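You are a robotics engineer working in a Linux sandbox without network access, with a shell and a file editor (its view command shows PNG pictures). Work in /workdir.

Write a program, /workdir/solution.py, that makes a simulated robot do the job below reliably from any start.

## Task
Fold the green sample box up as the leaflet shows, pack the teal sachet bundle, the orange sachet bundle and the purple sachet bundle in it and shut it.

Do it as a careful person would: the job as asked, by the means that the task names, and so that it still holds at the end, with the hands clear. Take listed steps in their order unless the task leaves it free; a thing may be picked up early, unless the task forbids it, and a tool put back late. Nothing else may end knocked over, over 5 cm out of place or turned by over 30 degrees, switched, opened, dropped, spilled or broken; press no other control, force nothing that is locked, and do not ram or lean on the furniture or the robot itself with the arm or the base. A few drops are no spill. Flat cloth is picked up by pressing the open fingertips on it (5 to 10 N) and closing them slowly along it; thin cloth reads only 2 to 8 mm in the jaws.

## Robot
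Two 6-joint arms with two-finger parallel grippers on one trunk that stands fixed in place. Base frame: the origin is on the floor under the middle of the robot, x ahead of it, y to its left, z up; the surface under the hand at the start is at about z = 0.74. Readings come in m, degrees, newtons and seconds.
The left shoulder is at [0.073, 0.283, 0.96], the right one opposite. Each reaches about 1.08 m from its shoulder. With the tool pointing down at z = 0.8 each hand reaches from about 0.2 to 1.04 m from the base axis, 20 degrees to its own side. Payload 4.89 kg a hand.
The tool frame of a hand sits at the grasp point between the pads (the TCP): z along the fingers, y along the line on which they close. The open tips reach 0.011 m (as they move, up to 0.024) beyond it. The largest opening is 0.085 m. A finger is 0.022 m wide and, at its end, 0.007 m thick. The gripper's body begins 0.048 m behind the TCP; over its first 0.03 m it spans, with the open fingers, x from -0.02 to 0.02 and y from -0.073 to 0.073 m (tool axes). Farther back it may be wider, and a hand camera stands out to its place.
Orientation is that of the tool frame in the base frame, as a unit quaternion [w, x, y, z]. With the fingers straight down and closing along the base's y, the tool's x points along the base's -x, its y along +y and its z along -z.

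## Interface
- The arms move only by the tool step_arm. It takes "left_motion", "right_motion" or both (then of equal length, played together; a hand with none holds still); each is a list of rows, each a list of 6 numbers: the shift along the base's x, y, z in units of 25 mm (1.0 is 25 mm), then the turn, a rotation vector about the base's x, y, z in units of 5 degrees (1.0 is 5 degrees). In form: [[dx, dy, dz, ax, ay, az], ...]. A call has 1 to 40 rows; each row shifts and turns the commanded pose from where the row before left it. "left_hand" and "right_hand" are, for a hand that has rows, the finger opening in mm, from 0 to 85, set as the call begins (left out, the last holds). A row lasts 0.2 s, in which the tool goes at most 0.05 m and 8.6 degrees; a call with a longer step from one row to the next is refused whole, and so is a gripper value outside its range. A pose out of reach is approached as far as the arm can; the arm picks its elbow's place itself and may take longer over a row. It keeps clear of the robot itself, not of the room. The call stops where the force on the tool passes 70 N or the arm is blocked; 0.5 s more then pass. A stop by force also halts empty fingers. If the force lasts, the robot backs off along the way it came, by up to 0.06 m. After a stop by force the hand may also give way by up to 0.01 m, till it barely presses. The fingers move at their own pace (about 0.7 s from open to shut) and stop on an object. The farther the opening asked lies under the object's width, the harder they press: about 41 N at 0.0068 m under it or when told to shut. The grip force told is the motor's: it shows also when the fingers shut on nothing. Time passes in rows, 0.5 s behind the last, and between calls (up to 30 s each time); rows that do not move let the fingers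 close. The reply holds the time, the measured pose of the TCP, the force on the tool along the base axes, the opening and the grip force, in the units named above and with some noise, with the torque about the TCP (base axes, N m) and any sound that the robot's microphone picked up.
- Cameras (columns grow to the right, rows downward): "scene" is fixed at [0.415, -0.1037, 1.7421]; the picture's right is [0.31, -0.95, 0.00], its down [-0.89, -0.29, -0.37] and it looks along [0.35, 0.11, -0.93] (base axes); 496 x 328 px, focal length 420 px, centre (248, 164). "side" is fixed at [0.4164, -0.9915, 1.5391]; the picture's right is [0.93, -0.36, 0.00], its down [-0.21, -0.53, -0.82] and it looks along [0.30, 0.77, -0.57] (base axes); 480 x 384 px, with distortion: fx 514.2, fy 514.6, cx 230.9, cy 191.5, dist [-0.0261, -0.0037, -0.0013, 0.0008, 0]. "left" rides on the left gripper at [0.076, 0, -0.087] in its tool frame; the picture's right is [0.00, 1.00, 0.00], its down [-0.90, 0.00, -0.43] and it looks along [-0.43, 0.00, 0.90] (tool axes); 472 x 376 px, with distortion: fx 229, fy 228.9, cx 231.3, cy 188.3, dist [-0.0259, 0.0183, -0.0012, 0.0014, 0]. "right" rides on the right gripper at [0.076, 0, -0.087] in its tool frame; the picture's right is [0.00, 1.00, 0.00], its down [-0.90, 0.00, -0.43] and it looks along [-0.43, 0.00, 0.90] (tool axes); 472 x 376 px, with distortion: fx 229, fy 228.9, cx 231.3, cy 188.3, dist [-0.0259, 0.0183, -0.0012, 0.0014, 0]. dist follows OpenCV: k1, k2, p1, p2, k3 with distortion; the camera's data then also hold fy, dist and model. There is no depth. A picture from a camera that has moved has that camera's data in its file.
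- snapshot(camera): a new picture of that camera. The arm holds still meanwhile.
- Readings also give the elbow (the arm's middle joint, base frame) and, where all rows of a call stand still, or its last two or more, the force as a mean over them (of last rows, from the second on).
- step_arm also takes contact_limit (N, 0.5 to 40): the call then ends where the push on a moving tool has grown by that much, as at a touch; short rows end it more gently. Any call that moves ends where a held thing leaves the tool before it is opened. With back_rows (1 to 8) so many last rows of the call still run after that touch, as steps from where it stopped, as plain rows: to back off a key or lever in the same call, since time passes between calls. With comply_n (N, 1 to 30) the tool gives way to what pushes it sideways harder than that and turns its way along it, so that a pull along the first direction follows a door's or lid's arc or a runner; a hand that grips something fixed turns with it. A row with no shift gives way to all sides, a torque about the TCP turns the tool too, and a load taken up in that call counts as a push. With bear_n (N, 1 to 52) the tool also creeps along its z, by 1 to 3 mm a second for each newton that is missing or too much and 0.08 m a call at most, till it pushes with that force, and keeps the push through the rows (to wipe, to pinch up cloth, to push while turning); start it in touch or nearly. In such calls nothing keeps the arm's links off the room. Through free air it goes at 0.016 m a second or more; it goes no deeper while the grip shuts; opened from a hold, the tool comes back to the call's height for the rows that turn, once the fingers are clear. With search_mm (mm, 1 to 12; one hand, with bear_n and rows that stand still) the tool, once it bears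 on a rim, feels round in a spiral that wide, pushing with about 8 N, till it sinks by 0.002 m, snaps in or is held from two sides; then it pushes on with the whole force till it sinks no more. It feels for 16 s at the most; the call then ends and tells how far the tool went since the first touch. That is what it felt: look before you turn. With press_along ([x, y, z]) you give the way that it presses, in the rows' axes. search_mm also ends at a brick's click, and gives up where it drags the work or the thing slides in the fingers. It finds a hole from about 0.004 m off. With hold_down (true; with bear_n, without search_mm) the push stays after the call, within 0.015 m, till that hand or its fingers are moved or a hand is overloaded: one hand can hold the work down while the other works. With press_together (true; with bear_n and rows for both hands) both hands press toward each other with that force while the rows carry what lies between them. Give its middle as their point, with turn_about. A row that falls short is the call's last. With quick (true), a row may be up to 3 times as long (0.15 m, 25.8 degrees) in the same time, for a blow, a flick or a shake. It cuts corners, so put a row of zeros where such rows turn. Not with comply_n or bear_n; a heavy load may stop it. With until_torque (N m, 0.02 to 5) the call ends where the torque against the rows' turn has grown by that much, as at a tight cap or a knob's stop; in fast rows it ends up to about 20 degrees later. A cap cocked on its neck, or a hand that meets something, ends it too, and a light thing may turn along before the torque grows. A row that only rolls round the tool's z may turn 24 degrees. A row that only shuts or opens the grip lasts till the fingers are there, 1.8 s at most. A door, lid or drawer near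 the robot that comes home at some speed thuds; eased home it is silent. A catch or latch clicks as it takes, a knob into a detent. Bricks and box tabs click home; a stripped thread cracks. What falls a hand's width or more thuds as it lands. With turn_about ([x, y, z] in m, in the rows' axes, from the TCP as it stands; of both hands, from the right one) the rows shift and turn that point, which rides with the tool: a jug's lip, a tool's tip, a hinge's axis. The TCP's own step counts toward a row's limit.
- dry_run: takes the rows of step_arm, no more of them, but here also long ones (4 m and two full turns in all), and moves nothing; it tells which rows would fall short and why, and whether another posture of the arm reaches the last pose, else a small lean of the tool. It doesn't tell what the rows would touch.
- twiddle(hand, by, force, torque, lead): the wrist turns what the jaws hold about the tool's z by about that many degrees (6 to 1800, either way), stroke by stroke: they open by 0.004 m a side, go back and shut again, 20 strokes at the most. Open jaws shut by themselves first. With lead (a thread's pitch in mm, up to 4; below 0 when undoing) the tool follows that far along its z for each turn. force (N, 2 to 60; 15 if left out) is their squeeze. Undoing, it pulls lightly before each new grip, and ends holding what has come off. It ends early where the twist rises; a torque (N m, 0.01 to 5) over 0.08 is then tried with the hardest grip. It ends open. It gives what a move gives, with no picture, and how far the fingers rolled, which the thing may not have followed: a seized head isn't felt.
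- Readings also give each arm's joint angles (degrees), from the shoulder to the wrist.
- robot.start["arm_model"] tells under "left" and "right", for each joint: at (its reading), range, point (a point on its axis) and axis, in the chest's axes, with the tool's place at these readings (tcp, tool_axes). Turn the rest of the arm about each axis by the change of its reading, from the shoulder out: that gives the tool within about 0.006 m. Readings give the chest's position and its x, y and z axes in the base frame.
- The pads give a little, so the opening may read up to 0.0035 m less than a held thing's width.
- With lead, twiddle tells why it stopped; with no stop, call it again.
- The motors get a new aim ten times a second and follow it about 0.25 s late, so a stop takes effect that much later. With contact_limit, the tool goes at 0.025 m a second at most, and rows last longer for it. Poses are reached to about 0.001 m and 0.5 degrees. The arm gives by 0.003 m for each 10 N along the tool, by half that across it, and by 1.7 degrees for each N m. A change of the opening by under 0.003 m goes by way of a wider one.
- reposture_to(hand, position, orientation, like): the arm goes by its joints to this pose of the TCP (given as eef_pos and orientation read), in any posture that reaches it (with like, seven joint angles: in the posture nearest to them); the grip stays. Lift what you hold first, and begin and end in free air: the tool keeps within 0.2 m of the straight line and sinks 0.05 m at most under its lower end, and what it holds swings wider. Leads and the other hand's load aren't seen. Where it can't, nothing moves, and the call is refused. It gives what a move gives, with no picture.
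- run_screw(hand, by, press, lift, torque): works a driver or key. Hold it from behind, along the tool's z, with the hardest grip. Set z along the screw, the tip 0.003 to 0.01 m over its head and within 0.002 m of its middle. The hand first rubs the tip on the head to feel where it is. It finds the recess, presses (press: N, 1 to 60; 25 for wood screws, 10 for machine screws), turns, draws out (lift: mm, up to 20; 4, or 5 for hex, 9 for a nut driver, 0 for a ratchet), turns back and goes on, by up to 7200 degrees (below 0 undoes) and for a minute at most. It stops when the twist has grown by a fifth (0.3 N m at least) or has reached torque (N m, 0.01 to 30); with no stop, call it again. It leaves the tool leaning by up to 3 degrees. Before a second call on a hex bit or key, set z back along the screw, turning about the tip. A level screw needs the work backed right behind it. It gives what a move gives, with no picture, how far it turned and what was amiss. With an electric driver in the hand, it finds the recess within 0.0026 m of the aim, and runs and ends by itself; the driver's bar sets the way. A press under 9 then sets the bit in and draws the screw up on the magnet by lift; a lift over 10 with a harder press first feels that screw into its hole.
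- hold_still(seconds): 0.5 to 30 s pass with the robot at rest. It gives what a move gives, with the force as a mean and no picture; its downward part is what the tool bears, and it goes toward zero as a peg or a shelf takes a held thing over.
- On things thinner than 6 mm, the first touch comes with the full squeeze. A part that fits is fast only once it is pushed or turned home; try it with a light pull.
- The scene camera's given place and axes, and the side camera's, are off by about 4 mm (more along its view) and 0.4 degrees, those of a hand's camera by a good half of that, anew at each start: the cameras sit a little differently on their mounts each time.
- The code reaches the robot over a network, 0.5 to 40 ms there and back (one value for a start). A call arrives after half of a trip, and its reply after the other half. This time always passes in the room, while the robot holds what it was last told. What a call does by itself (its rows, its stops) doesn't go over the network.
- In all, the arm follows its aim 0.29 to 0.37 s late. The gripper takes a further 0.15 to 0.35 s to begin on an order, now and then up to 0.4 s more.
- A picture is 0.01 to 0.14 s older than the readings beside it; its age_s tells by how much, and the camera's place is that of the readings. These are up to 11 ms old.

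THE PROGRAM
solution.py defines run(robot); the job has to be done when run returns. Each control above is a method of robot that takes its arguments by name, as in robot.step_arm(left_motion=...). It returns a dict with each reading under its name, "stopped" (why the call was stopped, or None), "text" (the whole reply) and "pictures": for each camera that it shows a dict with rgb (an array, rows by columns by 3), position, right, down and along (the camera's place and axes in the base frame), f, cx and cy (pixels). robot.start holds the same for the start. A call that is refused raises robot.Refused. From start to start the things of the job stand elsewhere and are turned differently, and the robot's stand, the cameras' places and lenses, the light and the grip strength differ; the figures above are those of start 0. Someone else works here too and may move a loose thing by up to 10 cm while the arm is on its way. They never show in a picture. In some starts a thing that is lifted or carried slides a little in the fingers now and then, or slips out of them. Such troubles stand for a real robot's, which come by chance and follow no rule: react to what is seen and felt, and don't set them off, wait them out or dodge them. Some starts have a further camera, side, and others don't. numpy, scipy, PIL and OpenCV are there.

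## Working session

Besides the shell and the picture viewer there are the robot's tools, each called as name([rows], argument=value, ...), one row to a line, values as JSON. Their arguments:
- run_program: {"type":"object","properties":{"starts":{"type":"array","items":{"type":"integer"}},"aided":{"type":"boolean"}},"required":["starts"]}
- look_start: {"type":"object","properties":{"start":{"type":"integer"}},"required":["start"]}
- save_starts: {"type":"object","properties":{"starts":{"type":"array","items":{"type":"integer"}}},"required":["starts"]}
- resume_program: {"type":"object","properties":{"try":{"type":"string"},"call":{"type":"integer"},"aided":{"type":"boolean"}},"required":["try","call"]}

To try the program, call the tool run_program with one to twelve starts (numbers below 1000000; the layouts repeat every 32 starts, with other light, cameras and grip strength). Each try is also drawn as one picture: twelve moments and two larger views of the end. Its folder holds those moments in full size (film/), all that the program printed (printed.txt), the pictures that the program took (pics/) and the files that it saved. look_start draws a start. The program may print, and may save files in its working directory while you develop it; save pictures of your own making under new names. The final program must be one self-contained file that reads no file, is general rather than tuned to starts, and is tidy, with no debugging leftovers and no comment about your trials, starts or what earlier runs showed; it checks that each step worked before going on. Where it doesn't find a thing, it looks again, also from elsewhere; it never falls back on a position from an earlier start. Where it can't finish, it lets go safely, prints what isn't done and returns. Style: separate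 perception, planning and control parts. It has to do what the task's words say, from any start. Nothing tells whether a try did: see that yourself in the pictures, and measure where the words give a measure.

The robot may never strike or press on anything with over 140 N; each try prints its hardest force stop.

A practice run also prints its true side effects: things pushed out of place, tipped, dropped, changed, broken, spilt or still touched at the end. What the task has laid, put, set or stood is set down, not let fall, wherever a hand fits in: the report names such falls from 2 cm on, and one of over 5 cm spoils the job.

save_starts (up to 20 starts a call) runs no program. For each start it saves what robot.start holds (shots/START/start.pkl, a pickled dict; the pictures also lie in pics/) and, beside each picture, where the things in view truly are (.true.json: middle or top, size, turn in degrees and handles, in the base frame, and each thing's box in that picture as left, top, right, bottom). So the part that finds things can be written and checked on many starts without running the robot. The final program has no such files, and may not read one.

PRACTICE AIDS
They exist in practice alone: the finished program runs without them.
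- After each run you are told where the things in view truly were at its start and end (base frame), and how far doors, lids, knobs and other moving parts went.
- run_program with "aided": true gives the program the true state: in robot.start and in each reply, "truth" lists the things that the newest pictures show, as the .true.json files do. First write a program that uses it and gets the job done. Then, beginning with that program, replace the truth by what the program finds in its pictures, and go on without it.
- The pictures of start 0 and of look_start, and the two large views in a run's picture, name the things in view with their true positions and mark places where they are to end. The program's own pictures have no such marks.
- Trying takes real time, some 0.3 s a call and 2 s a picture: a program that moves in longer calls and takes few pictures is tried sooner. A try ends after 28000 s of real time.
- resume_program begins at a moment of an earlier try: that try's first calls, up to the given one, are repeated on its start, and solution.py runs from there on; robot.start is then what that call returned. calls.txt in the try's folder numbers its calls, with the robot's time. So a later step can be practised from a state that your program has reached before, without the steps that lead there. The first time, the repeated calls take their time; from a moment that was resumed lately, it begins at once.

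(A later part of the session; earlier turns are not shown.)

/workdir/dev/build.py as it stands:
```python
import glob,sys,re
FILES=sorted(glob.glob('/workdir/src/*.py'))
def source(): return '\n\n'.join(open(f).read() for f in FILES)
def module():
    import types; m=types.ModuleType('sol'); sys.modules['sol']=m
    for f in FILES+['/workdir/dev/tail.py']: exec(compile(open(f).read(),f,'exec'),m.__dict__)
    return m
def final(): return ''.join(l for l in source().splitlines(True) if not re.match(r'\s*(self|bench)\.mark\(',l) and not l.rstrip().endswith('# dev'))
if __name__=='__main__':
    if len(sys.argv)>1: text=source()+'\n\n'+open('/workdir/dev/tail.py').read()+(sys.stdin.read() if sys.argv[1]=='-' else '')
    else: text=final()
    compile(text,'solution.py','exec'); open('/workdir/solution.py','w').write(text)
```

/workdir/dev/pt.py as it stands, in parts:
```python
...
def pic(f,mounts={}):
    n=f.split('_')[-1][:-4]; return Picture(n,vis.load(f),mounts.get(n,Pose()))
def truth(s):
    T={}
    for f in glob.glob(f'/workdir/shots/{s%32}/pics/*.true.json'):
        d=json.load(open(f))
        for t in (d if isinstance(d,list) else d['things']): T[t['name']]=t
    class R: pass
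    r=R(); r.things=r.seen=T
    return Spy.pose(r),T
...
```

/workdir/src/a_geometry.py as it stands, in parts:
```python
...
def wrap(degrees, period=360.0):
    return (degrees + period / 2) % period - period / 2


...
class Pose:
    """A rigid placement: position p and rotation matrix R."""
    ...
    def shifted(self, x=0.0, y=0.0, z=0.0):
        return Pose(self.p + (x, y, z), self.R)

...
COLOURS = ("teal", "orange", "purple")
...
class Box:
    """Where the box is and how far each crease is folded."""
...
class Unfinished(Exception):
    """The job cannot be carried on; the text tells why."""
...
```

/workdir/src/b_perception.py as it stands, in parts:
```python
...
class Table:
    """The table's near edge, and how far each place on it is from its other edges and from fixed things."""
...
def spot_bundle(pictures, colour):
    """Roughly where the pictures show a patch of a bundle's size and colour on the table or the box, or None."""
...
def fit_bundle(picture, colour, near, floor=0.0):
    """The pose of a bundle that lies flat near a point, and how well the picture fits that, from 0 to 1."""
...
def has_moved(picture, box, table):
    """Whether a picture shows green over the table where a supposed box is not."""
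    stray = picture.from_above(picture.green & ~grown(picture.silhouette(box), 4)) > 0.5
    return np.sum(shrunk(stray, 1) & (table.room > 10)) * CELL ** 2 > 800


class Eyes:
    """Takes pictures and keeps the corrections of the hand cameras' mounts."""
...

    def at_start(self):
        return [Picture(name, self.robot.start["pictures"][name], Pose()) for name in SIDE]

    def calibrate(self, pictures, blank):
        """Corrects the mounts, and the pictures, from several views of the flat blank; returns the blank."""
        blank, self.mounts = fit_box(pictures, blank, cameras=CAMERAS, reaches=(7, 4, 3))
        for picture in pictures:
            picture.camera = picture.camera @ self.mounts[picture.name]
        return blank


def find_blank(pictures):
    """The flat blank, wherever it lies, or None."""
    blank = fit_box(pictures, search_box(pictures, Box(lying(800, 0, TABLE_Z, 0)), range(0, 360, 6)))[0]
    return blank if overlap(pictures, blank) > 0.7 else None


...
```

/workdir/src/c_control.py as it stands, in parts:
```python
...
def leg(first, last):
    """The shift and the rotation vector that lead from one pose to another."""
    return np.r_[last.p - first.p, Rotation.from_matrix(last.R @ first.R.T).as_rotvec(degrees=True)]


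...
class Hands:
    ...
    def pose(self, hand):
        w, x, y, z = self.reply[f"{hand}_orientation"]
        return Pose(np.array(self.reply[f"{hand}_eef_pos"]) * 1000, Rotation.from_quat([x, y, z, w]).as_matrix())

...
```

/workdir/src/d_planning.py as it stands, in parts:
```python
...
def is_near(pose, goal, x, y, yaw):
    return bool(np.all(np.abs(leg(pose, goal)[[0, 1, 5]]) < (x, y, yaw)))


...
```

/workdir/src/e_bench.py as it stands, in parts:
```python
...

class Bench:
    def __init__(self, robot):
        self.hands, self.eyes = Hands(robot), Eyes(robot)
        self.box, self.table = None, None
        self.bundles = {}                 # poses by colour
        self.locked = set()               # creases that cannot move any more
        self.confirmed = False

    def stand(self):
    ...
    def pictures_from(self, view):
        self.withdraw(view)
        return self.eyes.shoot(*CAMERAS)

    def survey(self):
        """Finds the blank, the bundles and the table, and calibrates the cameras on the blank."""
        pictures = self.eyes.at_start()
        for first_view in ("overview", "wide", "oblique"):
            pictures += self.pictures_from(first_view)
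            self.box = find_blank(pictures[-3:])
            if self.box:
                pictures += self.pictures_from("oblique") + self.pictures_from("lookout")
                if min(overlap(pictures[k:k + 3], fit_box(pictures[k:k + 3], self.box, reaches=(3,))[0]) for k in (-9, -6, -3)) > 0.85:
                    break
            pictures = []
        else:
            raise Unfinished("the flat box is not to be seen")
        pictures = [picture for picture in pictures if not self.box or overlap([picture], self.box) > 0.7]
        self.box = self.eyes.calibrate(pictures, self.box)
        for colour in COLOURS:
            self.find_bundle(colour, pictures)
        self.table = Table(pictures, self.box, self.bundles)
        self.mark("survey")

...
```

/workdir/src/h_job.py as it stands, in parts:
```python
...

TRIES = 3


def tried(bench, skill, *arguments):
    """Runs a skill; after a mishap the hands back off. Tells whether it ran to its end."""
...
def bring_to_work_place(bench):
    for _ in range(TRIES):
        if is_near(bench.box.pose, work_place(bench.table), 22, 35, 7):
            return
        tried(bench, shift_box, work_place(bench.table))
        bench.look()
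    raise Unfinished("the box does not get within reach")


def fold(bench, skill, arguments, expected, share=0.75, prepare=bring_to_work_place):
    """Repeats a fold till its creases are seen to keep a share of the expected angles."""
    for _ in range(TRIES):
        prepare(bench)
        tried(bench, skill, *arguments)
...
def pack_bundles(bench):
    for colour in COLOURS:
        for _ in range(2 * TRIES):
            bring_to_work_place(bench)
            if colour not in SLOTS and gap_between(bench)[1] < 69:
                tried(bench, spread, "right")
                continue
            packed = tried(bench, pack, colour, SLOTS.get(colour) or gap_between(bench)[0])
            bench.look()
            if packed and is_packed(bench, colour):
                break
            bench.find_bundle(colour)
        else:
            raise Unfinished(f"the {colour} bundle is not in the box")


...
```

View /workdir/dev/a.png

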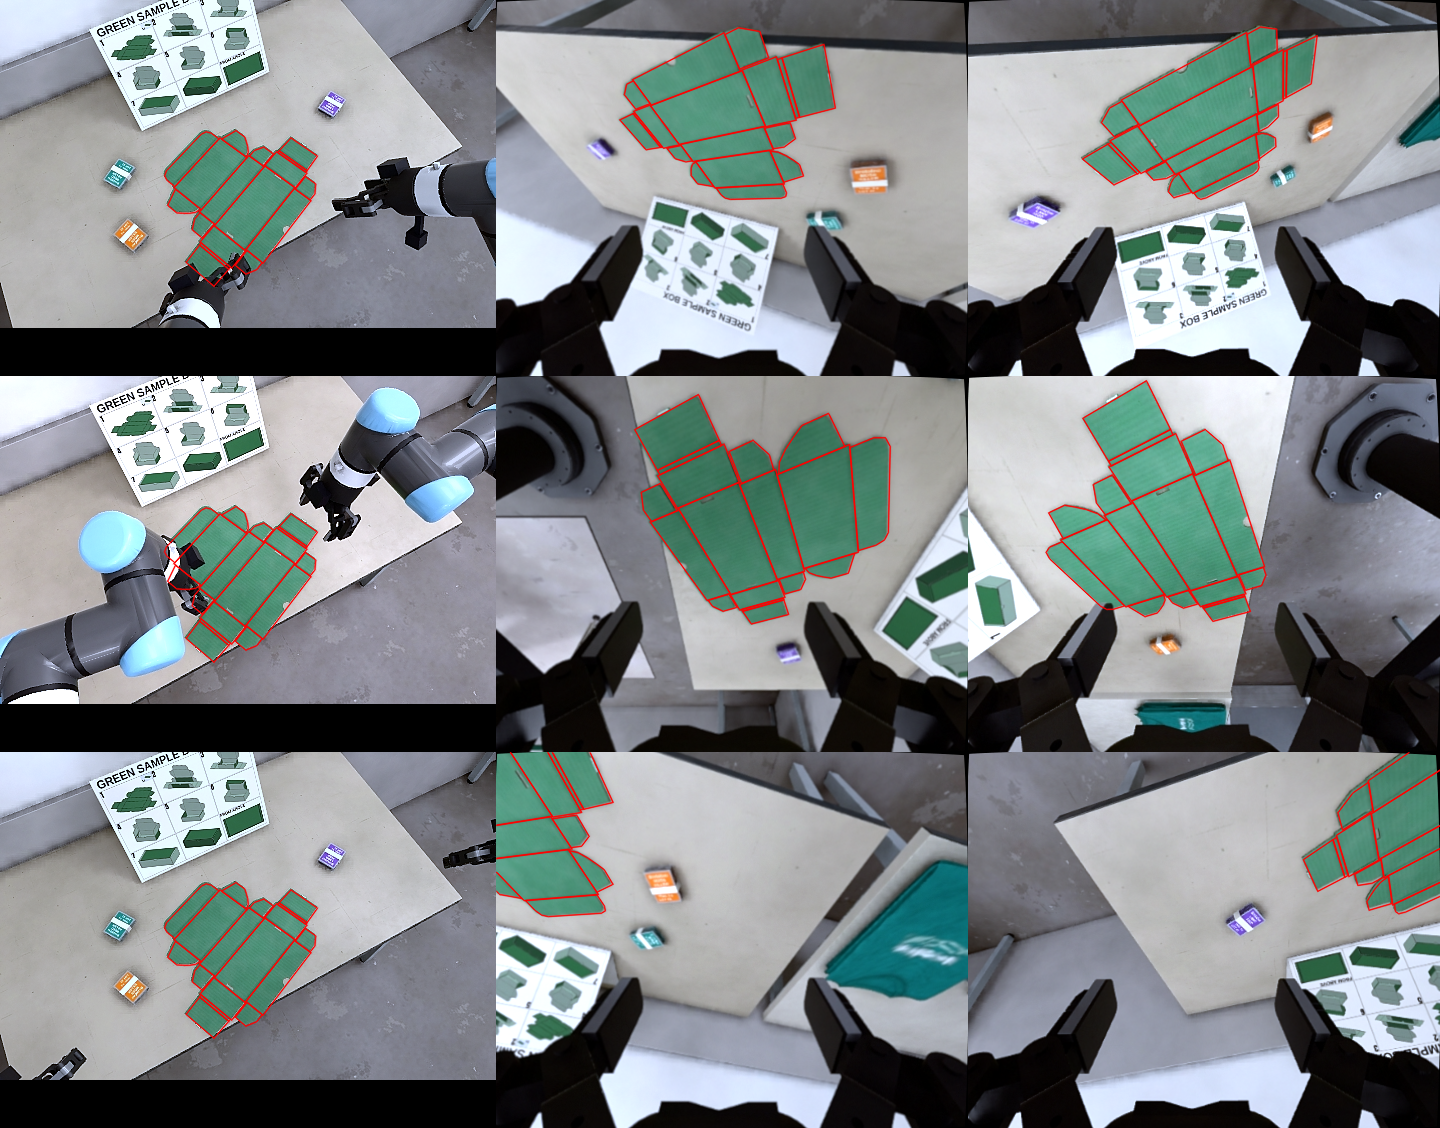

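```bash
cd /workdir; python3 - <<'E'
p='src/e_bench.py'; s=open(p).read()
a=s.index('        pictures = self.eyes.at_start()'); b=s.index('        for colour in COLOURS:')
s=s[:a]+'''        for _ in range(TRIES):
            pictures = self.pictures_from("wide")
            self.box = find_blank(pictures)
            for view in ("overview", "oblique", "lookout"):
                pictures += self.pictures_from(view)
            blank = find_blank(pictures[-6:])
            if blank and is_near((self.box or blank).pose, blank.pose, 14, 14, 4):
                break
        else:
            raise Unfinished("the flat box is not to be seen lying still")
        self.box = self.eyes.calibrate(pictures, blank)
'''+s[b:]
s=s.replace('class Bench:','TRIES = 3\n\n\nclass Bench:')
open(p,'w').write(s)
p='src/h_job.py'; s=open(p).read(); s=s.replace('TRIES = 3\n\n\n',''); open(p,'w').write(s)
p='src/b_perception.py'; s=open(p).read()
a=s.index('    def at_start'); b=s.index('    def calibrate'); s=s[:a]+s[b:]; open(p,'w').write(s)
E
cat > dev/t6.py <<'E'
from pt import *
for s in (22,0,2,12):
    fs=sorted(glob.glob(f'/workdir/runs/037_start{s}/pics/*.png')); fs=[f for f in fs if not f.split('/')[-1].startswith('000')]
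    P=[pic(f) for f in fs[9:12]+fs[:9]]; tp,T=truth(s); t0=time.time(); a=find_blank(P[:3]); b=find_blank(P[-6:]); e=Eyes(None); c=e.calibrate(P,b)
    print(s,leg(a.pose,tp),leg(b.pose,tp),leg(c.pose,tp),{k[0]:leg(Pose(),m)*[1,1,1,10,10,10] for k,m in e.mounts.items()},time.time()-t0)
    B={}
    for col in COLOURS:
        sp=spot_bundle(P,col); fits=[fit_bundle(p,col,sp) for p in P]; t=T[col+' sachet bundle']; B[col]=max(fits,key=lambda f:f[1])[0]
        print('  ',col,(sp-np.array(t['centre'])*1000)[:2],' '.join(f"{q:.2f}:{np.linalg.norm(p.p[:2]-np.array(t['centre'][:2])*1000):.0f}/{wrap(p.yaw-t['yaw'],180):.0f}" for p,q in fits))
    tb=Table(P,c,B); print('  edge',tb.edge,[has_moved(p,c,tb) for p in P[::3]],[has_moved(P[6],Box(c.pose.shifted(x=d)),tb) for d in(15,25,35,50)],time.time()-t0)
E
cd dev; python3 t6.py
```

```text
22 [-3.8 -0.3  0.   0.   0.   0.2] [ 0.6  1.7  0.   0.   0.  -0.2] [1.  0.6 0.  0.  0.  0.1] {'s': array([ 0.4,  0.5,  4.6, -2.4,  1.5, -0.7]), 'l': array([ 1.2, -0.8,  0.1, -0.7,  0.4, -0.4]), 'r': array([ 1.6, -0.7, -2. , -2.4, -0.1,  2.2])} 14.218230485916138
   teal [-8.  1.] 0.90:1/-1 0.85:3/-1 0.00:69/52 0.90:1/-1 0.79:10/-12 0.87:8/0 0.90:1/-1 0.83:4/2 0.89:9/3 0.00:69/52 0.00:69/52 0.00:69/52
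   orange [-22. -13.] 0.86:3/0 0.89:1/0 0.00:89/-28 0.87:3/0 0.86:2/1 0.81:2/1 0.62:4/0 0.77:3/-7 0.80:4/0 0.00:54/48 0.00:89/-28 0.84:4/-1
   purple [-14.  23.] 0.85:5/0 0.00:63/59 0.89:4/0 0.86:5/0 0.77:34/4 0.85:4/0 0.86:5/0 0.77:35/-2 0.18:30/-29 0.16:56/65 0.74:33/-7 0.00:63/59
  edge 626.0 [np.False_, np.False_, np.False_, np.False_] [np.False_, np.True_, np.True_, np.True_] 21.675137758255005
0 [-0.8 -1.7  0.   0.   0.   0.1] [ 0.3 -0.5  0.   0.   0.   0.2] [1.2 0.2 0.  0.  0.  0.1] {'s': array([-0. ,  0.5, -2.8, -1.2,  0.3,  0.4]), 'l': array([ 0.9,  0.4, -5.2, -2.6, -0.2, -2. ]), 'r': array([ 0.1, -0.9, -0.4, -1. ,  0.2, -0.3])} 14.072879552841187
   teal [-13. -20.] 0.90:3/0 0.90:4/1 0.00:87/-60 0.90:3/0 0.89:4/0 0.80:1/0 0.80:2/-2 0.89:3/0 0.72:0/-1 0.41:12/46 0.36:55/32 0.79:3/-1
   orange [-4. -2.] 0.93:3/0 0.92:4/1 0.00:68/-20 0.93:3/0 0.91:5/1 0.81:7/0 0.94:3/0 0.00:68/-20 0.77:11/-7 0.00:68/-20 0.00:68/-20 0.67:4/5
   purple [-27.   5.] 0.89:2/-1 0.00:82/2 0.85:1/0 0.89:2/-1 0.74:5/2 0.82:1/-1 0.89:2/-1 0.76:6/2 0.85:2/-1 0.37:5/8 0.00:82/2 0.75:2/-7
  edge 574.0 [np.False_, np.False_, np.False_, np.False_] [np.False_, np.True_, np.True_, np.True_] 21.88054084777832
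2 [-6.9  3.7  0.   0.   0.   0. ] [-1.7  0.2  0.   0.   0.   0.2] [-0.3 -0.6  0.   0.   0.   0. ] {'s': array([-1.5,  0.1, -1.5, -0.1, -3.6,  1.1]), 'l': array([-1.1, -0.8, -3.4, -2.9,  0.9, -0.1]), 'r': array([ 0.6, -1.8,  2.5, -1.3,  1.5, -1.9])} 17.204768657684326
   teal [-22. -13.] 0.90:4/-1 0.89:1/-1 0.00:89/-22 0.90:4/0 0.87:1/-1 0.80:4/-2 0.82:4/2 0.00:89/-22 0.77:6/-3 0.00:89/-22 0.00:89/-22 0.83:4/-2
   orange [-1. -1.] 0.92:2/0 0.89:2/0 0.00:65/62 0.92:2/0 0.87:2/0 0.86:6/1 0.92:2/0 0.81:3/-1 0.86:4/2 0.87:3/-2 0.00:65/62 0.88:1/1
   purple [-2.  4.] 0.89:4/0 0.00:62/-77 0.93:3/0 0.89:4/0 0.80:4/1 0.88:4/0 0.89:4/0 0.79:3/1 0.91:4/0 0.33:13/-43 0.82:2/0 0.61:40/3
  edge 626.0 [np.False_, np.False_, np.False_, np.False_] [np.False_, np.False_, np.True_, np.True_] 25.70681667327881
12 [0.7 4.6 0.  0.  0.  0.4] [-1.2  1.4  0.   0.   0.   0.5] [-1.4  2.2  0.   0.   0.   0.4] {'s': array([-1.2,  0.1, -3.8,  0.3, -3.2,  0.1]), 'l': array([-0.1, -1.1,  1.3, -1.9,  0. , -0.7]), 'r': array([-0.5, -0.8, -3.6, -2.4,  0.6,  0.9])} 18.934545755386353
   teal [ 5. -5.] 0.90:4/-2 0.89:3/0 0.00:64/0 0.90:4/-2 0.89:3/0 0.87:7/0 0.00:64/0 0.53:6/8 0.86:9/-2 0.78:3/0 0.00:64/0 0.89:7/0
   orange [-23.   4.] 0.90:6/2 0.81:5/0 0.62:20/11 0.89:6/2 0.74:4/0 0.77:6/1 0.90:6/2 0.84:5/1 0.82:8/0 0.91:6/2 0.82:5/-1 0.86:6/0
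   purple [3. 0.] 0.89:6/0 0.00:62/-65 0.93:5/0 0.90:6/0 0.79:6/-1 0.87:5/0 0.90:6/0 0.77:4/-1 0.79:5/-2 0.71:9/8 0.78:5/1 0.00:62/-65
  edge 678.0 [np.False_, np.False_, np.False_, np.False_] [np.False_, np.False_, np.True_, np.True_] 27.578840255737305
```

```bash
cd /workdir; python3 dev/build.py dev
```

```text
(no output)
```

run_program(starts=[0,2,12], aided=true)

```text
start 0: the program ran to its end; ended at 644 s after 347 calls; force stops 0; side effects: none; picture: runs/038_start0/film.png
truly, at the start (base frame, m): green sample box middle [0.701, -0.052, 0.741], turned -75.0 degrees; teal sachet bundle middle [0.761, 0.212, 0.751], turned -124.0 degrees; green sample box inside top [0.704, -0.051, 0.743], turned -75.0 degrees; orange sachet bundle middle [0.944, 0.346, 0.751], turned 16.0 degrees; purple sachet bundle middle [0.915, -0.265, 0.751], turned 174.0 degrees; green sample box right front ear middle [0.659, -0.195, 0.741], turned to -0.0 degrees (shut 90.0, open 0.0); green sample box right inner wall middle [0.752, -0.242, 0.741], turned to 0.0 degrees (shut 90.0, open 0.0); green sample box right wall top middle [0.744, -0.213, 0.741], turned to 0.0 degrees (shut 90.0, open 0.0); green sample box right outer wall middle [0.736, -0.183, 0.741], turned to -0.0 degrees (shut 90.0, open 0.0); green sample box right back ear middle [0.809, -0.154, 0.741], turned to 0.0 degrees (shut 90.0, open 0.0); green sample box front wall middle [0.625, -0.072, 0.741], turned to 0.0 degrees (shut 90.0, open 0.0); green sample box left inner wall middle [0.649, 0.138, 0.741], turned to 0.0 degrees (shut 90.0, open 0.0); green sample box left wall top middle [0.657, 0.11, 0.741], turned to -0.0 degrees (shut 90.0, open 0.0); green sample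 box left back ear middle [0.742, 0.092, 0.741], turned to 0.0 degrees (shut 90.0, open 0.0); green sample box left outer wall middle [0.665, 0.08, 0.741], turned to -0.0 degrees (shut 90.0, open 0.0); green sample box left lid wing middle [0.822, 0.102, 0.741], turned to 0.0 degrees (shut 90.0, open 0.0)
truly, at the end (base frame, m): green sample box middle [0.655, -0.074, 0.741], turned -88.0 degrees; teal sachet bundle middle [0.78, 0.239, 0.751], turned -125.0 degrees; green sample box inside top [0.659, -0.074, 0.743], turned -88.0 degrees; orange sachet bundle middle [0.944, 0.346, 0.751], turned 16.0 degrees; purple sachet bundle middle [0.942, -0.26, 0.751], turned 173.0 degrees; green sample box tuck flap middle [0.782, -0.07, 0.904], turned to 1.0 degrees (shut 90.0, open 0.0); green sample box left lid wing middle [0.748, 0.046, 0.837], turned to -1.2 degrees (shut 90.0, open 0.0); green sample box right lid wing middle [0.755, -0.187, 0.837], turned to -1.1 degrees (shut 90.0, open 0.0); green sample box right inner wall middle [0.66, -0.201, 0.802], turned to 67.4 degrees (shut 90.0, open 0.0); green sample box lid middle [0.751, -0.071, 0.837], turned to -0.6 degrees (shut 90.0, open 0.0); green sample box right wall top middle [0.66, -0.222, 0.783], turned to 32.7 degrees (shut 90.0, open 0.0); green sample box right front ear middle [0.621, -0.184, 0.773], turned to 78.9 degrees (shut 90.0, open 0.0); green sample box right back ear middle [0.702, -0.183, 0.774], turned to 75.3 degrees (shut 90.0, open 0.0); green sample box left front ear middle [0.611, 0.039, 0.772], turned to 63.9 degrees (shut 90.0, open 0.0); green sample box left back ear middle [0.696, 0.043, 0.773], turned to 61.0 degrees (shut 90.0, open 0.0); green sample box right outer wall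 middle [0.66, -0.202, 0.761], turned to 44.2 degrees (shut 90.0, open 0.0)
truly, parts that move: green sample box right front ear turns from 90 (shut) to 0 (open) degrees: -0 at the start, -4 to 136.5 on the way, 78.9 at the end; green sample box right inner wall turns from 90 (shut) to 0 (open) degrees: 0 at the start, 0 to 116.7 on the way, 67.4 at the end; green sample box right wall top turns from 90 (shut) to 0 (open) degrees: 0 at the start, 0 to 65 on the way, 32.7 at the end; green sample box right outer wall turns from 90 (shut) to 0 (open) degrees: -0 at the start, -0 to 90.6 on the way, 44.2 at the end; green sample box right back ear turns from 90 (shut) to 0 (open) degrees: 0 at the start, -0.5 to 133.1 on the way, 75.3 at the end; green sample box front wall turns from 90 (shut) to 0 (open) degrees: 0 at the start, 0 to 136.6 on the way, 75.8 at the end; green sample box left inner wall turns from 90 (shut) to 0 (open) degrees: 0 at the start, 0 to 2.1 on the way, 0.7 at the end; green sample box left wall top turns from 90 (shut) to 0 (open) degrees: -0 at the start, -1.1 to 2.6 on the way, 0.6 at the end
30/33 ri=68/68 cpu61
#296 559s pinched 2.8 d[-0.4  3.   0.5] yaw0 t0 front=79 back=68 lfe=66 lbe=61 rfe=79 ro=48 rt=33 ri=68 FL [0.2 0.  0.4] FR [0.1 0.  0.1] sp220
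#299 564s under d[ 1.7 -4.  50.5] yaw0 t14 front=56 back=68 lfe=66 lbe=61 rfe=79 rbe=73 ro=48 rt=33 ri=68 FL [ 0.2  0.3 -0.2] FR [-0.3  0.3 -0.3] sp285
#303 577s top bent d[1.7 1.  0.5] yaw0 t0 front=88 back=66 lfe=66 lbe=61 rfe=86 rbe=82 ro=62 rt=25 ri=90 FL [2.1 0.8 4.1] FR [-3.9 -3.2 15.9] sp248
#311 589S LOOK [651.9 -37.3] -89.8 err[-0.5  0.1] -0.2 ov0.95 front=80/79? back=71/71? lfe=65/66 lbe=61/61 rfe=79/79 rbe=73/64 ro=38/39 rt=89/33 ri=8/67 cpu66
   !!!! NET ['right top', 'right inner']
#319 608s held d[0.1 0.  0.5] yaw0 t0 front=82 back=71 lfe=66 lbe=61 rt=33 ri=67 FL [-0.8  1.5  8.4] FR [-0.2 -0.1  0.1] sp221
#327 617s over d[ 0.1  0.  -0.5] yaw1 t0 lfe=66 lbe=61 rfe=86 rbe=84 ro=79 rt=43 ri=63 FL [ 0.1 -0.3 -0.3] FR [ 1.5 -1.5  3.4] sp273
#328 620s straddle d[-2.9  1.  -0.5] yaw0 t0 lfe=66 lbe=61 rfe=89 rbe=89 ro=88 rt=48 ri=70 FL [0.2 0.1 0.4] FR [ 0.5 -0.4  5.5] sp288
#330 623s down d[ 5.1  0.  -0.5] yaw1 t0 lfe=64 lbe=61 rfe=89 rbe=89 ro=88 rt=48 ri=99 FL [ 0.4  0.7 -0.1] FR [-1.  -3.1 29.5] sp267
#331 624s squeezed 34.5 d[8.1 1.  1.5] yaw1 t1 lfe=57 lbe=61 rfe=89 rbe=89 ro=88 rt=48 ri=100 FL [0.3 0.9 0.6] FR [-9.1 -2.9 27.8] sp269
#332 626s down d[ 8.1  1.  -0.5] yaw1 t0 front=78 lfe=59 lbe=61 rfe=89 rbe=89 ro=88 rt=48 ri=100 FL [-0.1  0.8 -0.5] FR [-1.4 -3.6 23.2] sp267
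#333 627s squeezed 35.3 d[12.1  1.   2.5] yaw1 t1 front=78 lfe=53 lbe=57 rfe=89 rbe=89 ro=88 rt=48 ri=100 FL [ 0.4 -0.1  0.3] FR [-6.9  1.  22.4] sp269
#334 628s down d[13.1  1.  -0.5] yaw1 t0 front=78 lfe=54 lbe=58 rfe=89 rbe=90 ro=89 rt=47 ri=99 FL [-0.1  0.5  0. ] FR [ 0.6 -5.6 22.1] sp267
#335 630s squeezed 36.0 d[17.1  2.   2.5] yaw1 t1 front=78 lfe=48 lbe=55 rfe=89 rbe=89 ro=88 rt=48 ri=99 FL [0.9 0.3 0.2] FR [-7.  -2.1 18.8] sp269
   #336 STOP stopped in row 1 (right hand): the held thing left the tool; the commanded pose is now the
#340 637s seated d[27.1  1.  -0.5] yaw1 t0 front=76 lfe=53 lbe=55 rfe=79 rbe=75 ro=44 rt=39 ri=79 FL [-0.1  0.3  0.4] FR [ 2.2 -2.5  9.6] sp262
#347 643S LOOK [654.9 -74.2] -87.9 err[-0.3  0.3] -0.1 ov0.95 front=74/76? back=65/71? lfe=65/64 lbe=61/61 rfe=82/79 rbe=60/75 ro=44/44 rt=88/33 ri=86/67 cpu71
   !!!! NET ['right top', 'right inner']
Not done: folding the box, packing the bundles, shutting the box (these creases do not stay folded: right outer, right top, right inner)

start 2: the program ran to its end; ended at 712 s after 378 calls; force stops 2, the hardest at 70 N; side effects: none; picture: runs/038_start2/film.png
truly, at the start (base frame, m): green sample box middle [0.808, -0.042, 0.741], turned 144.0 degrees; teal sachet bundle middle [0.778, 0.309, 0.751], turned -162.0 degrees; green sample box inside top [0.806, -0.045, 0.743], turned 144.0 degrees; orange sachet bundle middle [0.905, 0.241, 0.751], turned 114.0 degrees; purple sachet bundle middle [0.874, -0.304, 0.751], turned 73.0 degrees; green sample box right inner wall middle [0.65, 0.075, 0.741], turned to 0.0 degrees (shut 90.0, open 0.0); green sample box right wall top middle [0.674, 0.057, 0.741], turned to 0.0 degrees (shut 90.0, open 0.0);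 green sample box right front ear middle [0.752, 0.096, 0.741], turned to -0.0 degrees (shut 90.0, open 0.0); green sample box right outer wall middle [0.699, 0.039, 0.741], turned to -0.0 degrees (shut 90.0, open 0.0); green sample box right lid wing middle [0.621, -0.099, 0.741], turned to 0.0 degrees (shut 90.0, open 0.0); green sample box right back ear middle [0.66, -0.029, 0.741], turned to 0.0 degrees (shut 90.0, open 0.0); green sample box tuck flap middle [0.672, -0.228, 0.741], turned to -0.0 degrees (shut 90.0, open 0.0); green sample box lid middle [0.715, -0.168, 0.741], turned to -0.0 degrees (shut 90.0, open 0.0); green sample box back wall middle [0.761, -0.106, 0.741], turned to -0.0 degrees (shut 90.0, open 0.0); green sample box front wall middle [0.855, 0.021, 0.741], turned to 0.0 degrees (shut 90.0, open 0.0); green sample box left lid wing middle [0.809, -0.238, 0.741], turned to 0.0 degrees (shut 90.0, open 0.0)
truly, at the end (base frame, m): green sample box middle [0.712, -0.047, 0.741], turned -86.0 degrees; teal sachet bundle middle [0.778, 0.309, 0.751], turned -162.0 degrees; green sample box inside top [0.716, -0.047, 0.743], turned -86.0 degrees; orange sachet bundle middle [0.905, 0.241, 0.751], turned 114.0 degrees; purple sachet bundle middle [0.862, -0.336, 0.751], turned 73.0 degrees; green sample box left lid wing middle [0.807, 0.077, 0.834], turned to -0.8 degrees (shut 90.0, open 0.0); green sample box right lid wing middle [0.822, -0.157, 0.834], turned to -1.1 degrees (shut 90.0, open 0.0); green sample box right wall top middle [0.718, -0.152, 0.798], turned to 64.9 degrees (shut 90.0, open 0.0); green sample box tuck flap middle [0.85, -0.038, 0.898], turned to 1.0 degrees (shut 90.0, open 0.0); green sample box right inner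 wall middle [0.718, -0.148, 0.773], turned to 113.4 degrees (shut 90.0, open 0.0); green sample box left back ear middle [0.751, 0.072, 0.774], turned to 59.1 degrees (shut 90.0, open 0.0); green sample box right front ear middle [0.685, -0.154, 0.771], turned to 89.5 degrees (shut 90.0, open 0.0); green sample box left front ear middle [0.664, 0.072, 0.77], turned to 43.2 degrees (shut 90.0, open 0.0); green sample box right outer wall middle [0.719, -0.155, 0.769], turned to 90.0 degrees (shut 90.0, open 0.0); green sample box lid middle [0.814, -0.04, 0.833], turned to -0.6 degrees (shut 90.0, open 0.0); green sample box right back ear middle [0.767, -0.133, 0.772], turned to 132.5 degrees (shut 90.0, open 0.0)
truly, parts that move: green sample box right inner wall turns from 90 (shut) to 0 (open) degrees: 0 at the start, 0 to 124.2 on the way, 113.4 at the end; green sample box right wall top turns from 90 (shut) to 0 (open) degrees: 0 at the start, 0 to 74.5 on the way, 64.9 at the end; green sample box right front ear turns from 90 (shut) to 0 (open) degrees: -0 at the start, -5.3 to 134.8 on the way, 89.5 at the end; green sample box right outer wall turns from 90 (shut) to 0 (open) degrees: -0 at the start, -3.3 to 92.1 on the way, 90 at the end; green sample box right lid wing turns from 90 (shut) to 0 (open) degrees: 0 at the start, -4.5 to 0.1 on the way, -1.1 at the end; green sample box right back ear turns from 90 (shut) to 0 (open) degrees: 0 at the start, -0.4 to 172 on the way, 132.5 at the end; green sample box tuck flap turns from 90 (shut) to 0 (open) degrees: -0 at the start, -0 to 1.5 on the way, 1 at the end; green sample box lid turns from 90 (shut) to 0 (open) degrees: -0 at the start, -0.7 to 7.6 on the way, -0.6 at the end
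the commanded pose is now the
#313 599s down d[ 0.1  3.5 -0.5] yaw0 t0 lfe=44 lbe=59 rfe=89 rbe=161 ro=90 rt=43 ri=114 FL [0.1 0.3 0.7] FR [-1.6 -0.4  1.4] sp215
#314 601s squeezed 9.1 d[1.1 6.5 0.5] yaw0 t0 lfe=43 lbe=59 rfe=90 rbe=130 ro=90 rt=55 ri=124 FL [ 0.4 -0.  -0.2] FR [ 0.6 -0.3  2.2] sp218
#319 610s seated d[-2.9  7.5  0.5] yaw0 t0 lfe=34 lbe=59 rfe=90 rbe=130 ro=90 rt=57 ri=122 FL [-0.   0.  -0.1] FR [ 1.5 -2.2 10.9] sp210
#326 618S LOOK [710.9 -46.4] -87.3 err[ 0.5 -0.2] 0.3 ov0.95 front=80/77? back=61/71? lfe=33/33 lbe=58/59 rfe=79/90 rbe=69/141 ro=90/90 rt=92/54 ri=87/121 cpu68
   !!!! NET ['right back ear', 'right inner', 'right top']
#332 632s pinched 2.7 d[ 0.  -0.7  0.5] yaw0 t0 front=80 back=61 lfe=33 lbe=59 rfe=90 rbe=141 ro=90 rt=54 ri=121 FL [-0.   0.5  0.9] FR [ 0.1 -0.1  0.1] sp173
#335 637s under d[-1.  -0.6 70.5] yaw0 t9 front=80 back=61 lfe=33 lbe=59 rfe=90 rbe=142 ro=90 rt=54 ri=121 FL [-0.1 -0.2  0.1] FR [-0.3 -1.  -0.1] sp228
#339 650s top bent d[-1.9  0.4 -0.5] yaw0 t0 front=88 back=61 lfe=33 lbe=59 rfe=90 rbe=142 ro=90 rt=54 ri=121 FL [-0.2 -0.4  3.8] FR [-0.1 -0.1 -0. ] sp193
#347 662S LOOK [711.7 -45. ] -86.6 err[-0.2 -0.5] -0.4 ov0.95 front=89/88? back=61/61? lfe=33/33 lbe=58/59 rfe=87/90 rbe=146/143 ro=88/90 rt=46/54 ri=6/121 cpu73
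   !!!! NET ['right inner']
#355 682s held d[ 0.1 -0.2  1.5] yaw0 t1 front=92 back=61 lfe=48 lbe=59 ro=90 rt=53 FL [-0.5 -1.5 11. ] FR [ 0.2 -0.2 -0.1] sp168
#362 690s over d[-0.9 -0.1 -0.5] yaw1 t0 lfe=46 lbe=59 rfe=90 rbe=144 ro=90 rt=53 ri=121 FL [-0.  -0.2 -1. ] FR [ 0.1 -0.2  0. ] sp222
#363 693s straddle d[-0.9 -0.1  0.5] yaw1 t0 front=91 lfe=46 lbe=59 rfe=90 rbe=144 ro=90 rt=53 ri=121 FL [ 0.8 -0.3 -0.1] FR [ 0.4  0.3 -0.6] sp227
#365 696s down d[-2.9  1.  -0.5] yaw1 t0 front=91 lfe=46 lbe=59 rfe=90 rbe=144 ro=90 rt=53 ri=121 FL [ 0.   0.4 -0.1] FR [ 0.3 -0.3  0. ] sp211
#366 698s squeezed 9.2 d[1.1 0.8 1.5] yaw0 t1 front=91 lfe=44 lbe=59 rfe=90 rbe=126 ro=90 rt=56 ri=123 FL [-0.1 -0.7  0.5] FR [-0.2  0.7  2.2] sp213
#371 706s seated d[ 2.1  0.7 -0.5] yaw0 t0 lfe=44 lbe=59 rfe=89 rbe=133 ro=90 rt=70 ri=108 FL [ 0.2  0.2 -0.1] FR [-0.4 -3.1 16.8] sp206
#378 712S LOOK [712.  -46.8] -86.2 err[ 0.2 -0.3] 0.2 ov0.95 front=83/91? back=61/61? lfe=34/43 lbe=58/59 rfe=89/90 rbe=143/132 ro=87/90 rt=92/65 ri=87/113 cpu76
   !!!! NET ['right inner', 'right top']
Not done: folding the box, packing the bundles, shutting the box (these creases do not stay folded: right outer, right top, right inner)

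start 12: the program ran to its end; ended at 56 s after 31 calls; force stops 0; side effects: none; picture: runs/038_start12/film.png
truly, at the start (base frame, m): green sample box middle [0.866, -0.057, 0.741], turned 98.0 degrees; teal sachet bundle middle [0.739, 0.205, 0.751], turned 176.0 degrees; green sample box inside top [0.862, -0.058, 0.743], turned 98.0 degrees; orange sachet bundle middle [1.051, 0.052, 0.751], turned 165.0 degrees; purple sachet bundle middle [0.897, -0.356, 0.751], turned 61.0 degrees; green sample box right lid wing middle [0.694, 0.038, 0.741], turned to 0.0 degrees (shut 90.0, open 0.0); green sample box right inner wall middle [0.84, 0.138, 0.741], turned to -0.0 degrees (shut 90.0, open 0.0); green sample box left lid wing middle [0.725, -0.194, 0.741], turned to 0.0 degrees (shut 90.0, open 0.0); green sample box right back ear middle [0.772, 0.059, 0.741], turned to 0.0 degrees (shut 90.0, open 0.0); green sample box right wall top middle [0.844, 0.108, 0.741], turned to -0.0 degrees (shut 90.0, open 0.0); green sample box left back ear middle [0.805, -0.194, 0.741], turned to 0.0 degrees (shut 90.0, open 0.0); green sample box right outer wall middle [0.848, 0.078, 0.741], turned to -0.0 degrees (shut 90.0, open 0.0); green sample box tuck flap middle [0.637, -0.088, 0.741], turned to -0.0 degrees (shut 90.0, open 0.0); green sample box left inner wall middle [0.892, -0.252, 0.741], turned to 0.0 degrees (shut 90.0, open 0.0); green sample box left wall top middle [0.888, -0.223, 0.741], turned to -0.0 degrees (shut 90.0, open 0.0); green sample box lid middle [0.71, -0.078, 0.741], turned to -0.0 degrees (shut 90.0, open 0.0)
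truly, at the end (base frame, m): green sample box middle [0.866, -0.057, 0.741], turned 98.0 degrees; teal sachet bundle middle [0.739, 0.379, 0.751], turned 175.0 degrees; green sample box inside top [0.862, -0.058, 0.743], turned 98.0 degrees; orange sachet bundle middle [1.051, 0.052, 0.751], turned 165.0 degrees; purple sachet bundle middle [0.897, -0.356, 0.751], turned 61.0 degrees; green sample box left lid wing middle [0.725, -0.194, 0.741], turned to 0.0 degrees (shut 90.0, open 0.0); green sample box right back ear middle [0.772, 0.059, 0.741], turned to 0.0 degrees (shut 90.0, open 0.0); green sample box left back ear middle [0.805, -0.194, 0.741], turned to 0.0 degrees (shut 90.0, open 0.0); green sample box right lid wing middle [0.694, 0.038, 0.741], turned to 0.0 degrees (shut 90.0, open 0.0); green sample box right wall top middle [0.844, 0.108, 0.741], turned to -0.0 degrees (shut 90.0, open 0.0); green sample box right outer wall middle [0.848, 0.078, 0.741], turned to -0.0 degrees (shut 90.0, open 0.0); green sample box right inner wall middle [0.84, 0.138, 0.741], turned to -0.0 degrees (shut 90.0, open 0.0); green sample box lid middle [0.71, -0.078, 0.741], turned to -0.0 degrees (shut 90.0, open 0.0); green sample box left outer wall middle [0.883, -0.192, 0.741], turned to -0.0 degrees (shut 90.0, open 0.0); green sample box back wall middle [0.787, -0.068, 0.741], turned to -0.0 degrees (shut 90.0, open 0.0); green sample box left wall top middle [0.888, -0.223, 0.741], turned to -0.0 degrees (shut 90.0, open 0.0)
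truly, parts that move: green sample box right lid wing turns from 90 (shut) to 0 (open) degrees: 0 at the start, 0 to 0 on the way, 0 at the end; green sample box right inner wall turns from 90 (shut) to 0 (open) degrees: -0 at the start, -0 to -0 on the way, -0 at the end; green sample box left lid wing turns from 90 (shut) to 0 (open) degrees: 0 at the start, 0 to 0 on the way, 0 at the end; green sample box right back ear turns from 90 (shut) to 0 (open) degrees: 0 at the start, 0 to 0 on the way, 0 at the end; green sample box right wall top turns from 90 (shut) to 0 (open) degrees: -0 at the start, -0 to -0 on the way, -0 at the end; green sample box left back ear turns from 90 (shut) to 0 (open) degrees: 0 at the start, 0 to 0 on the way, 0 at the end; green sample box right outer wall turns from 90 (shut) to 0 (open) degrees: -0 at the start, -0 to -0 on the way, -0 at the end; green sample box tuck flap turns from 90 (shut) to 0 (open) degrees: -0 at the start, -0 to -0 on the way, -0 at the end
#16 11S SURVEY [867.2 -59. ] 97.6 err[1.9 1.4] 0.1 ov0.96  cpu24
   edge 678.0 {'teal': (array([742., 205.]), array([3., 0.])), 'orange': (array([1057.,   50.]), array([ 6., -2.])), 'purple': (array([ 896., -360.]), array([-1., -4.]))}
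#18 38s inspect teal 0.87 true in box [278.6  92.1  11. ] yaw-12 t0 err[ 1. -1.  0.] -1
#21 44s gripped 51.9 true in box [277.6  92.3  11. ] yaw-13 t0 
#23 49s set down -0.2 true in box [451.1  69.1  11. ] yaw-13 t0 
#27 53s inspect teal 0.87 true in box [451.1  69.1  11. ] yaw-13 t0 err[ 1. -1.  0.] -1
#31 56S LOOK [867.3 -59. ] 97.5 err[1.9 1.6] 0.1 ov0.96  cpu30
Not done: folding the box, packing the bundles, shutting the box (the orange bundle cannot be taken where it lies)
```

```bash
cd /workdir; head -62 runs/038_start0/printed.txt | cut -c1-200
```

```text
#16 11S SURVEY [699.8 -51.9] -74.9 err[-0.   0.9] 0.1 ov0.96  cpu24
   edge 574.0 {'teal': (array([759., 215.]), array([-2.,  3.])), 'orange': (array([941., 345.]), array([-3., -1.])), 'purple': (array([ 917., -266.]), array([ 2., -1.]))}
#19 37s inspect teal 0.85 true in box [-238.8  128.1   11. ] yaw41 t0 err[-1.  0.  0.] -1
#22 42s gripped 52.0 true in box [-240.2  126.4   11. ] yaw40 t0 
#24 46s set down -0.2 true in box [-259.9  153.5   11. ] yaw40 t0 
#28 50s inspect teal 0.85 true in box [-259.9  153.5   11. ] yaw40 t0 err[-1.  0.  0.] -1
#33 55S LOOK [699.8 -51.7] -74.9 err[0.2 0.9] 0.1 ov0.96  cpu27
#35 61s inspect purple 0.83 true in box [262.  152.1  11. ] yaw-21 t0 err[-1.  0.  0.] -1
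#38 66s gripped 51.9 true in box [260.1 152.6  11. ] yaw-23 t0 
#40 70s set down -0.8 true in box [264.3 179.5  11. ] yaw-22 t0 
#44 74s inspect purple 0.82 true in box [264.3 179.5  11. ] yaw-22 t0 err[-1. -1.  0.] -1
#48 77S LOOK [699.6 -51.7] -74.9 err[0.3 1. ] 0.1 ov0.96  cpu30
#54 88s caged d[ 0.7  1.3 -0.5] yaw-0 t0  FL [ 0.6  0.2 -0.5] FR [-0.5  0.8  3.4] sp57
#55 91s slid d[0.  5.  0.5] yaw-2 t0  FL [ 1.3 -1.4  5.5] FR [2.  2.1 0.3] sp147
#61 96S LOOK [644.7 -35.3] -91.6 err[-0.2  1.1] 0.1 ov0.96  cpu32
#70 124s front bent d[ 0.6  3.3 -0.5] yaw1 t0 front=137 lfe=-4 rfe=-4 FL [-2.2 -3.7 33.6] FR [ 0.6 -6.2  2.2] sp189
#76 133S LOOK [647.6 -35.9] -91.0 err[0.  0.8] 0.2 ov0.96 front=80/79 cpu33
#81 143s pinched 2.9 d[ 0.1 -0.6  0.5] yaw-0 t0 front=80 FL [-0.1  0.3  0.3] FR [-0.1  0.  -0. ] sp115
#82 145s lifted d[ 2.1  1.4 76.5] yaw-0 t1 front=51 FL [-0.2 -0.  -1.2] FR [-0.1 -0.1 -0.7] sp288
#84 151s set down d[ 2.1  2.4 13.5] yaw1 t15 front=77 FL [-1.4  2.1  2. ] FR [ 1.4 -1.5  0.6] sp112
#90 162s held d[-0.9  0.4 -0.5] yaw3 t0 front=76 back=9 lid=6 FL [-4.5 -7.5 26.8] FR [ 1.   0.9 -1. ] sp185
#97 175S LOOK [648.6 -35.1] -87.1 err[-0.1  0.8] -0.0 ov0.96 front=77/76? back=34/32? cpu35
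#105 198s back bent d[-0.1  1.4  0.5] yaw0 t0 front=76 lid=8 FL [ 1.5 -4.2 34.6] FR [0.2 0.8 0.3] sp87
   #108 STOP stopped in row 3 (left hand): the held thing left the tool; the commanded pose is now the 
#113 210S LOOK [649.2 -35.1] -87.2 err[-0.   0.8] -0.2 ov0.95 front=77/76? back=76/75? cpu36
#122 235s right front ear d[ 1.   1.8 -0.5] yaw0 t0 front=73 back=75 rfe=136 FL [-4.9 -8.  34.3] FR [0.7 0.3 0.1] sp157
#126 252s right back ear d[ 1.1  2.8 -0.5] yaw0 t0 front=73 back=70 rfe=79 rbe=133 FL [-2.5 -4.9 33.5] FR [ 0.7 -0.1  0.1] sp285
#133 261S LOOK [650.9 -35.6] -87.3 err[0.4 1.1] -0.0 ov0.95 front=75/73? back=70/70? rfe=81/79 rbe=80/77 cpu39
#142 286s left front ear d[ 0.4  0.1 -0.5] yaw-1 t0 front=78 back=70 lfe=143 rfe=79 rbe=77 FL [-0.8  0.6 -0. ] FR [ 1.7 -5.9 35.1] sp203
#146 302s left back ear d[ 0.4  0.1 -0.5] yaw-1 t0 front=78 back=68 lfe=82 lbe=133 rfe=79 rbe=77 FL [-0.7 -0.1  0. ] FR [ 2.2 -6.4 35.3] sp292
#153 312S LOOK [650.5 -35.7] -88.0 err[0.  0.5] 0.1 ov0.94 front=80/78? back=69/68? lfe=80/82 lbe=79/76 rfe=81/78 rbe=81/77 cpu42
#159 326s pinched 3.0 d[ 0.3 -0.5  0.5] yaw-0 t0 front=80 back=68 lfe=82 lbe=76 rfe=78 FL [-0.2  0.   0.3] FR [-0.1 -0.1 -0.1] sp222
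#162 330s under d[ 5.3 -0.7 52.5] yaw-0 t14 front=56 back=68 lfe=82 lbe=76 rfe=78 rbe=77 FL [-0.6  0.   0.2] FR [ 0.6 -1.   0.4] sp287
#166 343s top bent d[ 1.3 -0.5  0.5] yaw1 t0 front=88 back=67 lfe=82 lbe=76 rfe=90 rbe=98 ro=90 rt=65 ri=44 FL [-3.3  0.9 -0.3] FR [1.1 0.1 6.7] sp248
#174 355S LOOK [649.3 -38.9] -87.5 err[-0.   0.3] -0.5 ov0.94 front=80/79? back=69/68? lfe=80/82 lbe=78/76 rfe=81/79 rbe=79/68 ro=41/40 rt=49/37 ri=9/23 cpu45
#182 377s held d[-1.  -3.3 -0.5] yaw1 t0 front=78 back=93 lfe=81 lbe=75 rt=37 ri=23 FL [-0.4 -0.6 10.1] FR [-0.1  0.1 -0. ] sp222
#190 389s over d[-8.  -1.  -0.5] yaw1 t0 lfe=78 lbe=74 rfe=84 rbe=86 ro=78 rt=45 ri=25 FL [ 0.4  0.2 -0.5] FR [0.7 1.1 1.9] sp280
#191 391s straddle d[-10.9  -0.9  -0.5] yaw1 t0 lfe=78 lbe=74 rfe=96 rbe=88 ro=85 rt=46 ri=69 FL [-0.3 -0.1  0.3] FR [-0.8 -2.1  6.7] sp285
#193 394s down d[ 0.1 -0.4 -0.5] yaw1 t0 lfe=77 lbe=68 rfe=89 rbe=89 ro=89 rt=47 ri=104 FL [-0.7 -0.5 -0.2] FR [-0.1 -1.4 15.1] sp266
#194 396s squeezed 22.5 d[4.1 0.5 0.5] yaw0 t0 lfe=72 lbe=67 rfe=89 rbe=90 ro=90 rt=44 ri=114 FL [0.1 1.4 1. ] FR [-4.2 -1.7 12.2] sp268
#195 397s down d[ 2.1 -0.4 -0.5] yaw0 t0 lfe=73 lbe=65 rfe=89 rbe=89 ro=89 rt=40 ri=111 FL [ 0.4 -0.   0.6] FR [ 1.  -2.1 11.2] sp266
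#196 398s squeezed 23.1 d[5.1 0.4 0.5] yaw0 t0 lfe=70 lbe=65 rfe=89 rbe=90 ro=90 rt=41 ri=117 FL [-0.3  1.7  0. ] FR [-4.4 -1.  11.6] sp268
#197 400s down d[ 1.1 -0.4 -0.5] yaw0 t0 lfe=72 lbe=65 rfe=89 rbe=89 ro=89 rt=40 ri=110 FL [-0.4  0.9  0.6] FR [ 4.  -3.6 15.5] sp266
#198 402s squeezed 22.8 d[ 5.1  0.4 -0.5] yaw0 t0 lfe=68 lbe=65 rfe=89 rbe=90 ro=90 rt=41 ri=116 FL [0.1 1.3 1.4] FR [-1.8 -1.2 13.5] sp268
#203 410s seated d[ 0.1 -0.4  0.5] yaw0 t1 lfe=66 lbe=70 rfe=89 rbe=90 ro=90 rt=46 ri=114 FL [-0.1 -0.   0.2] FR [ 1.  -1.8  6.2] sp261
#210 416S LOOK [624.1 -42.5] -77.3 err[0.3 0.2] 0.3 ov0.95 front=69/78? back=71/93? lfe=79/66 lbe=75/61 rfe=82/79 rbe=78/77 ro=51/51 rt=91/36 ri=86/68 cpu50
   !!!! NET ['right top', 'right inner']
#214 426s pinched 2.8 d[-0.3 -2.3  0.5] yaw0 t0 front=70 back=71 lfe=66 lbe=61 rfe=79 rbe=77 ro=51 rt=36 ri=68 FL [ 0.2 -0.2 -0.1] FR [-0.1  0.6  1.1] sp222
#221 432S LOOK [651.5 -33.8] -89.9 err[0.1 0.5] -0.1 ov0.95 front=71/70? back=71/71? lfe=66/66 lbe=62/61 rfe=80/79 rbe=78/77 ro=52/51 rt=33/36 ri=68/68 cpu52
#227 446s pinched 3.1 d[ 0.2 -2.5 -0.5] yaw-0 t0 front=71 back=71 lfe=66 lbe=61 rfe=79 ro=51 rt=36 ri=68 FL [0.  0.4 1.2] FR [ 0.1  0.1 -0. ] sp221
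#230 451s under d[ 1.2 -0.5 58.5] yaw-0 t5 front=57 back=71 lfe=66 lbe=61 rfe=79 rbe=77 ro=51 rt=36 ri=68 FL [ 0.4 -0.6 -0.3] FR [-0.3  0.   0.6] sp319
#234 464s top bent d[ 0.2  2.5 -0.5] yaw-0 t0 front=87 back=68 lfe=66 lbe=61 rfe=86 rbe=86 ro=62 rt=27 ri=88 FL [-0.6 -0.2  8. ] FR [-3.9 -0.1 19.2] sp249
#242 476S LOOK [653.5 -33.9] -89.6 err[-0.   0.5] -0.4 ov0.95 front=80/79? back=72/72? lfe=65/66 lbe=62/61 rfe=80/79 rbe=77/64 ro=36/39 rt=101/37 ri=7/68 cpu55
   !!!! NET ['right top', 'right inner']
#250 493s held d[ 0.1 -1.   0.5] yaw0 t0 front=87 back=72 lfe=66 lbe=61 rt=37 ri=68 FL [-1.   2.2  9.4] FR [ 0.  -0.1 -0.1] sp222
#258 502s over d[-0.9 -1.  -0.5] yaw1 t0 lfe=66 lbe=61 rfe=86 rbe=84 ro=76 rt=49 ri=54 FL [ 0.   0.2 -0.6] FR [ 1.1 -0.8  3.6] sp273
#259 505s straddle d[-3.9 -1.  -0.5] yaw1 t0 lfe=66 lbe=61 rfe=88 rbe=91 ro=84 rt=38 ri=82 FL [0.5 0.5 0.3] FR [-0.  -0.5  5.7] sp285
#261 508s down d[ 6.1  0.  -0.5] yaw1 t0 lfe=66 lbe=61 rfe=89 rbe=89 ro=89 rt=48 ri=101 FL [-0.3 -0.3  0. ] FR [-0.6 -5.6 26.7] sp264
#262 510s squeezed 35.0 d[11.1  1.   1.5] yaw1 t1 lfe=58 lbe=59 rfe=89 rbe=89 ro=88 rt=47 ri=102 FL [ 0.7 -0.2 -0.1] FR [-7.4  0.4 24. ] sp266
#263 511s down d[15.1  1.  -0.5] yaw1 t0 front=78 lfe=55 lbe=57 rfe=89 rbe=92 ro=90 rt=46 ri=100 FL [-0.5 -0.1 -1.2] FR [ 0.5 -2.  22.8] sp264
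#264 512s squeezed 35.4 d[16.1  1.   2.5] yaw1 t2 front=78 lfe=51 lbe=53 rfe=89 rbe=89 ro=88 rt=48 ri=100 FL [0.  0.4 1. ] FR [-8.7 -2.8 21.4] sp266
#265 514s down d[16.1  1.  -0.5] yaw1 t0 front=78 lfe=53 lbe=57 rfe=89 rbe=91 ro=89 rt=47 ri=98 FL [0.6 0.7 0.5] FR [ 1.2 -0.3 19.9] sp264
```

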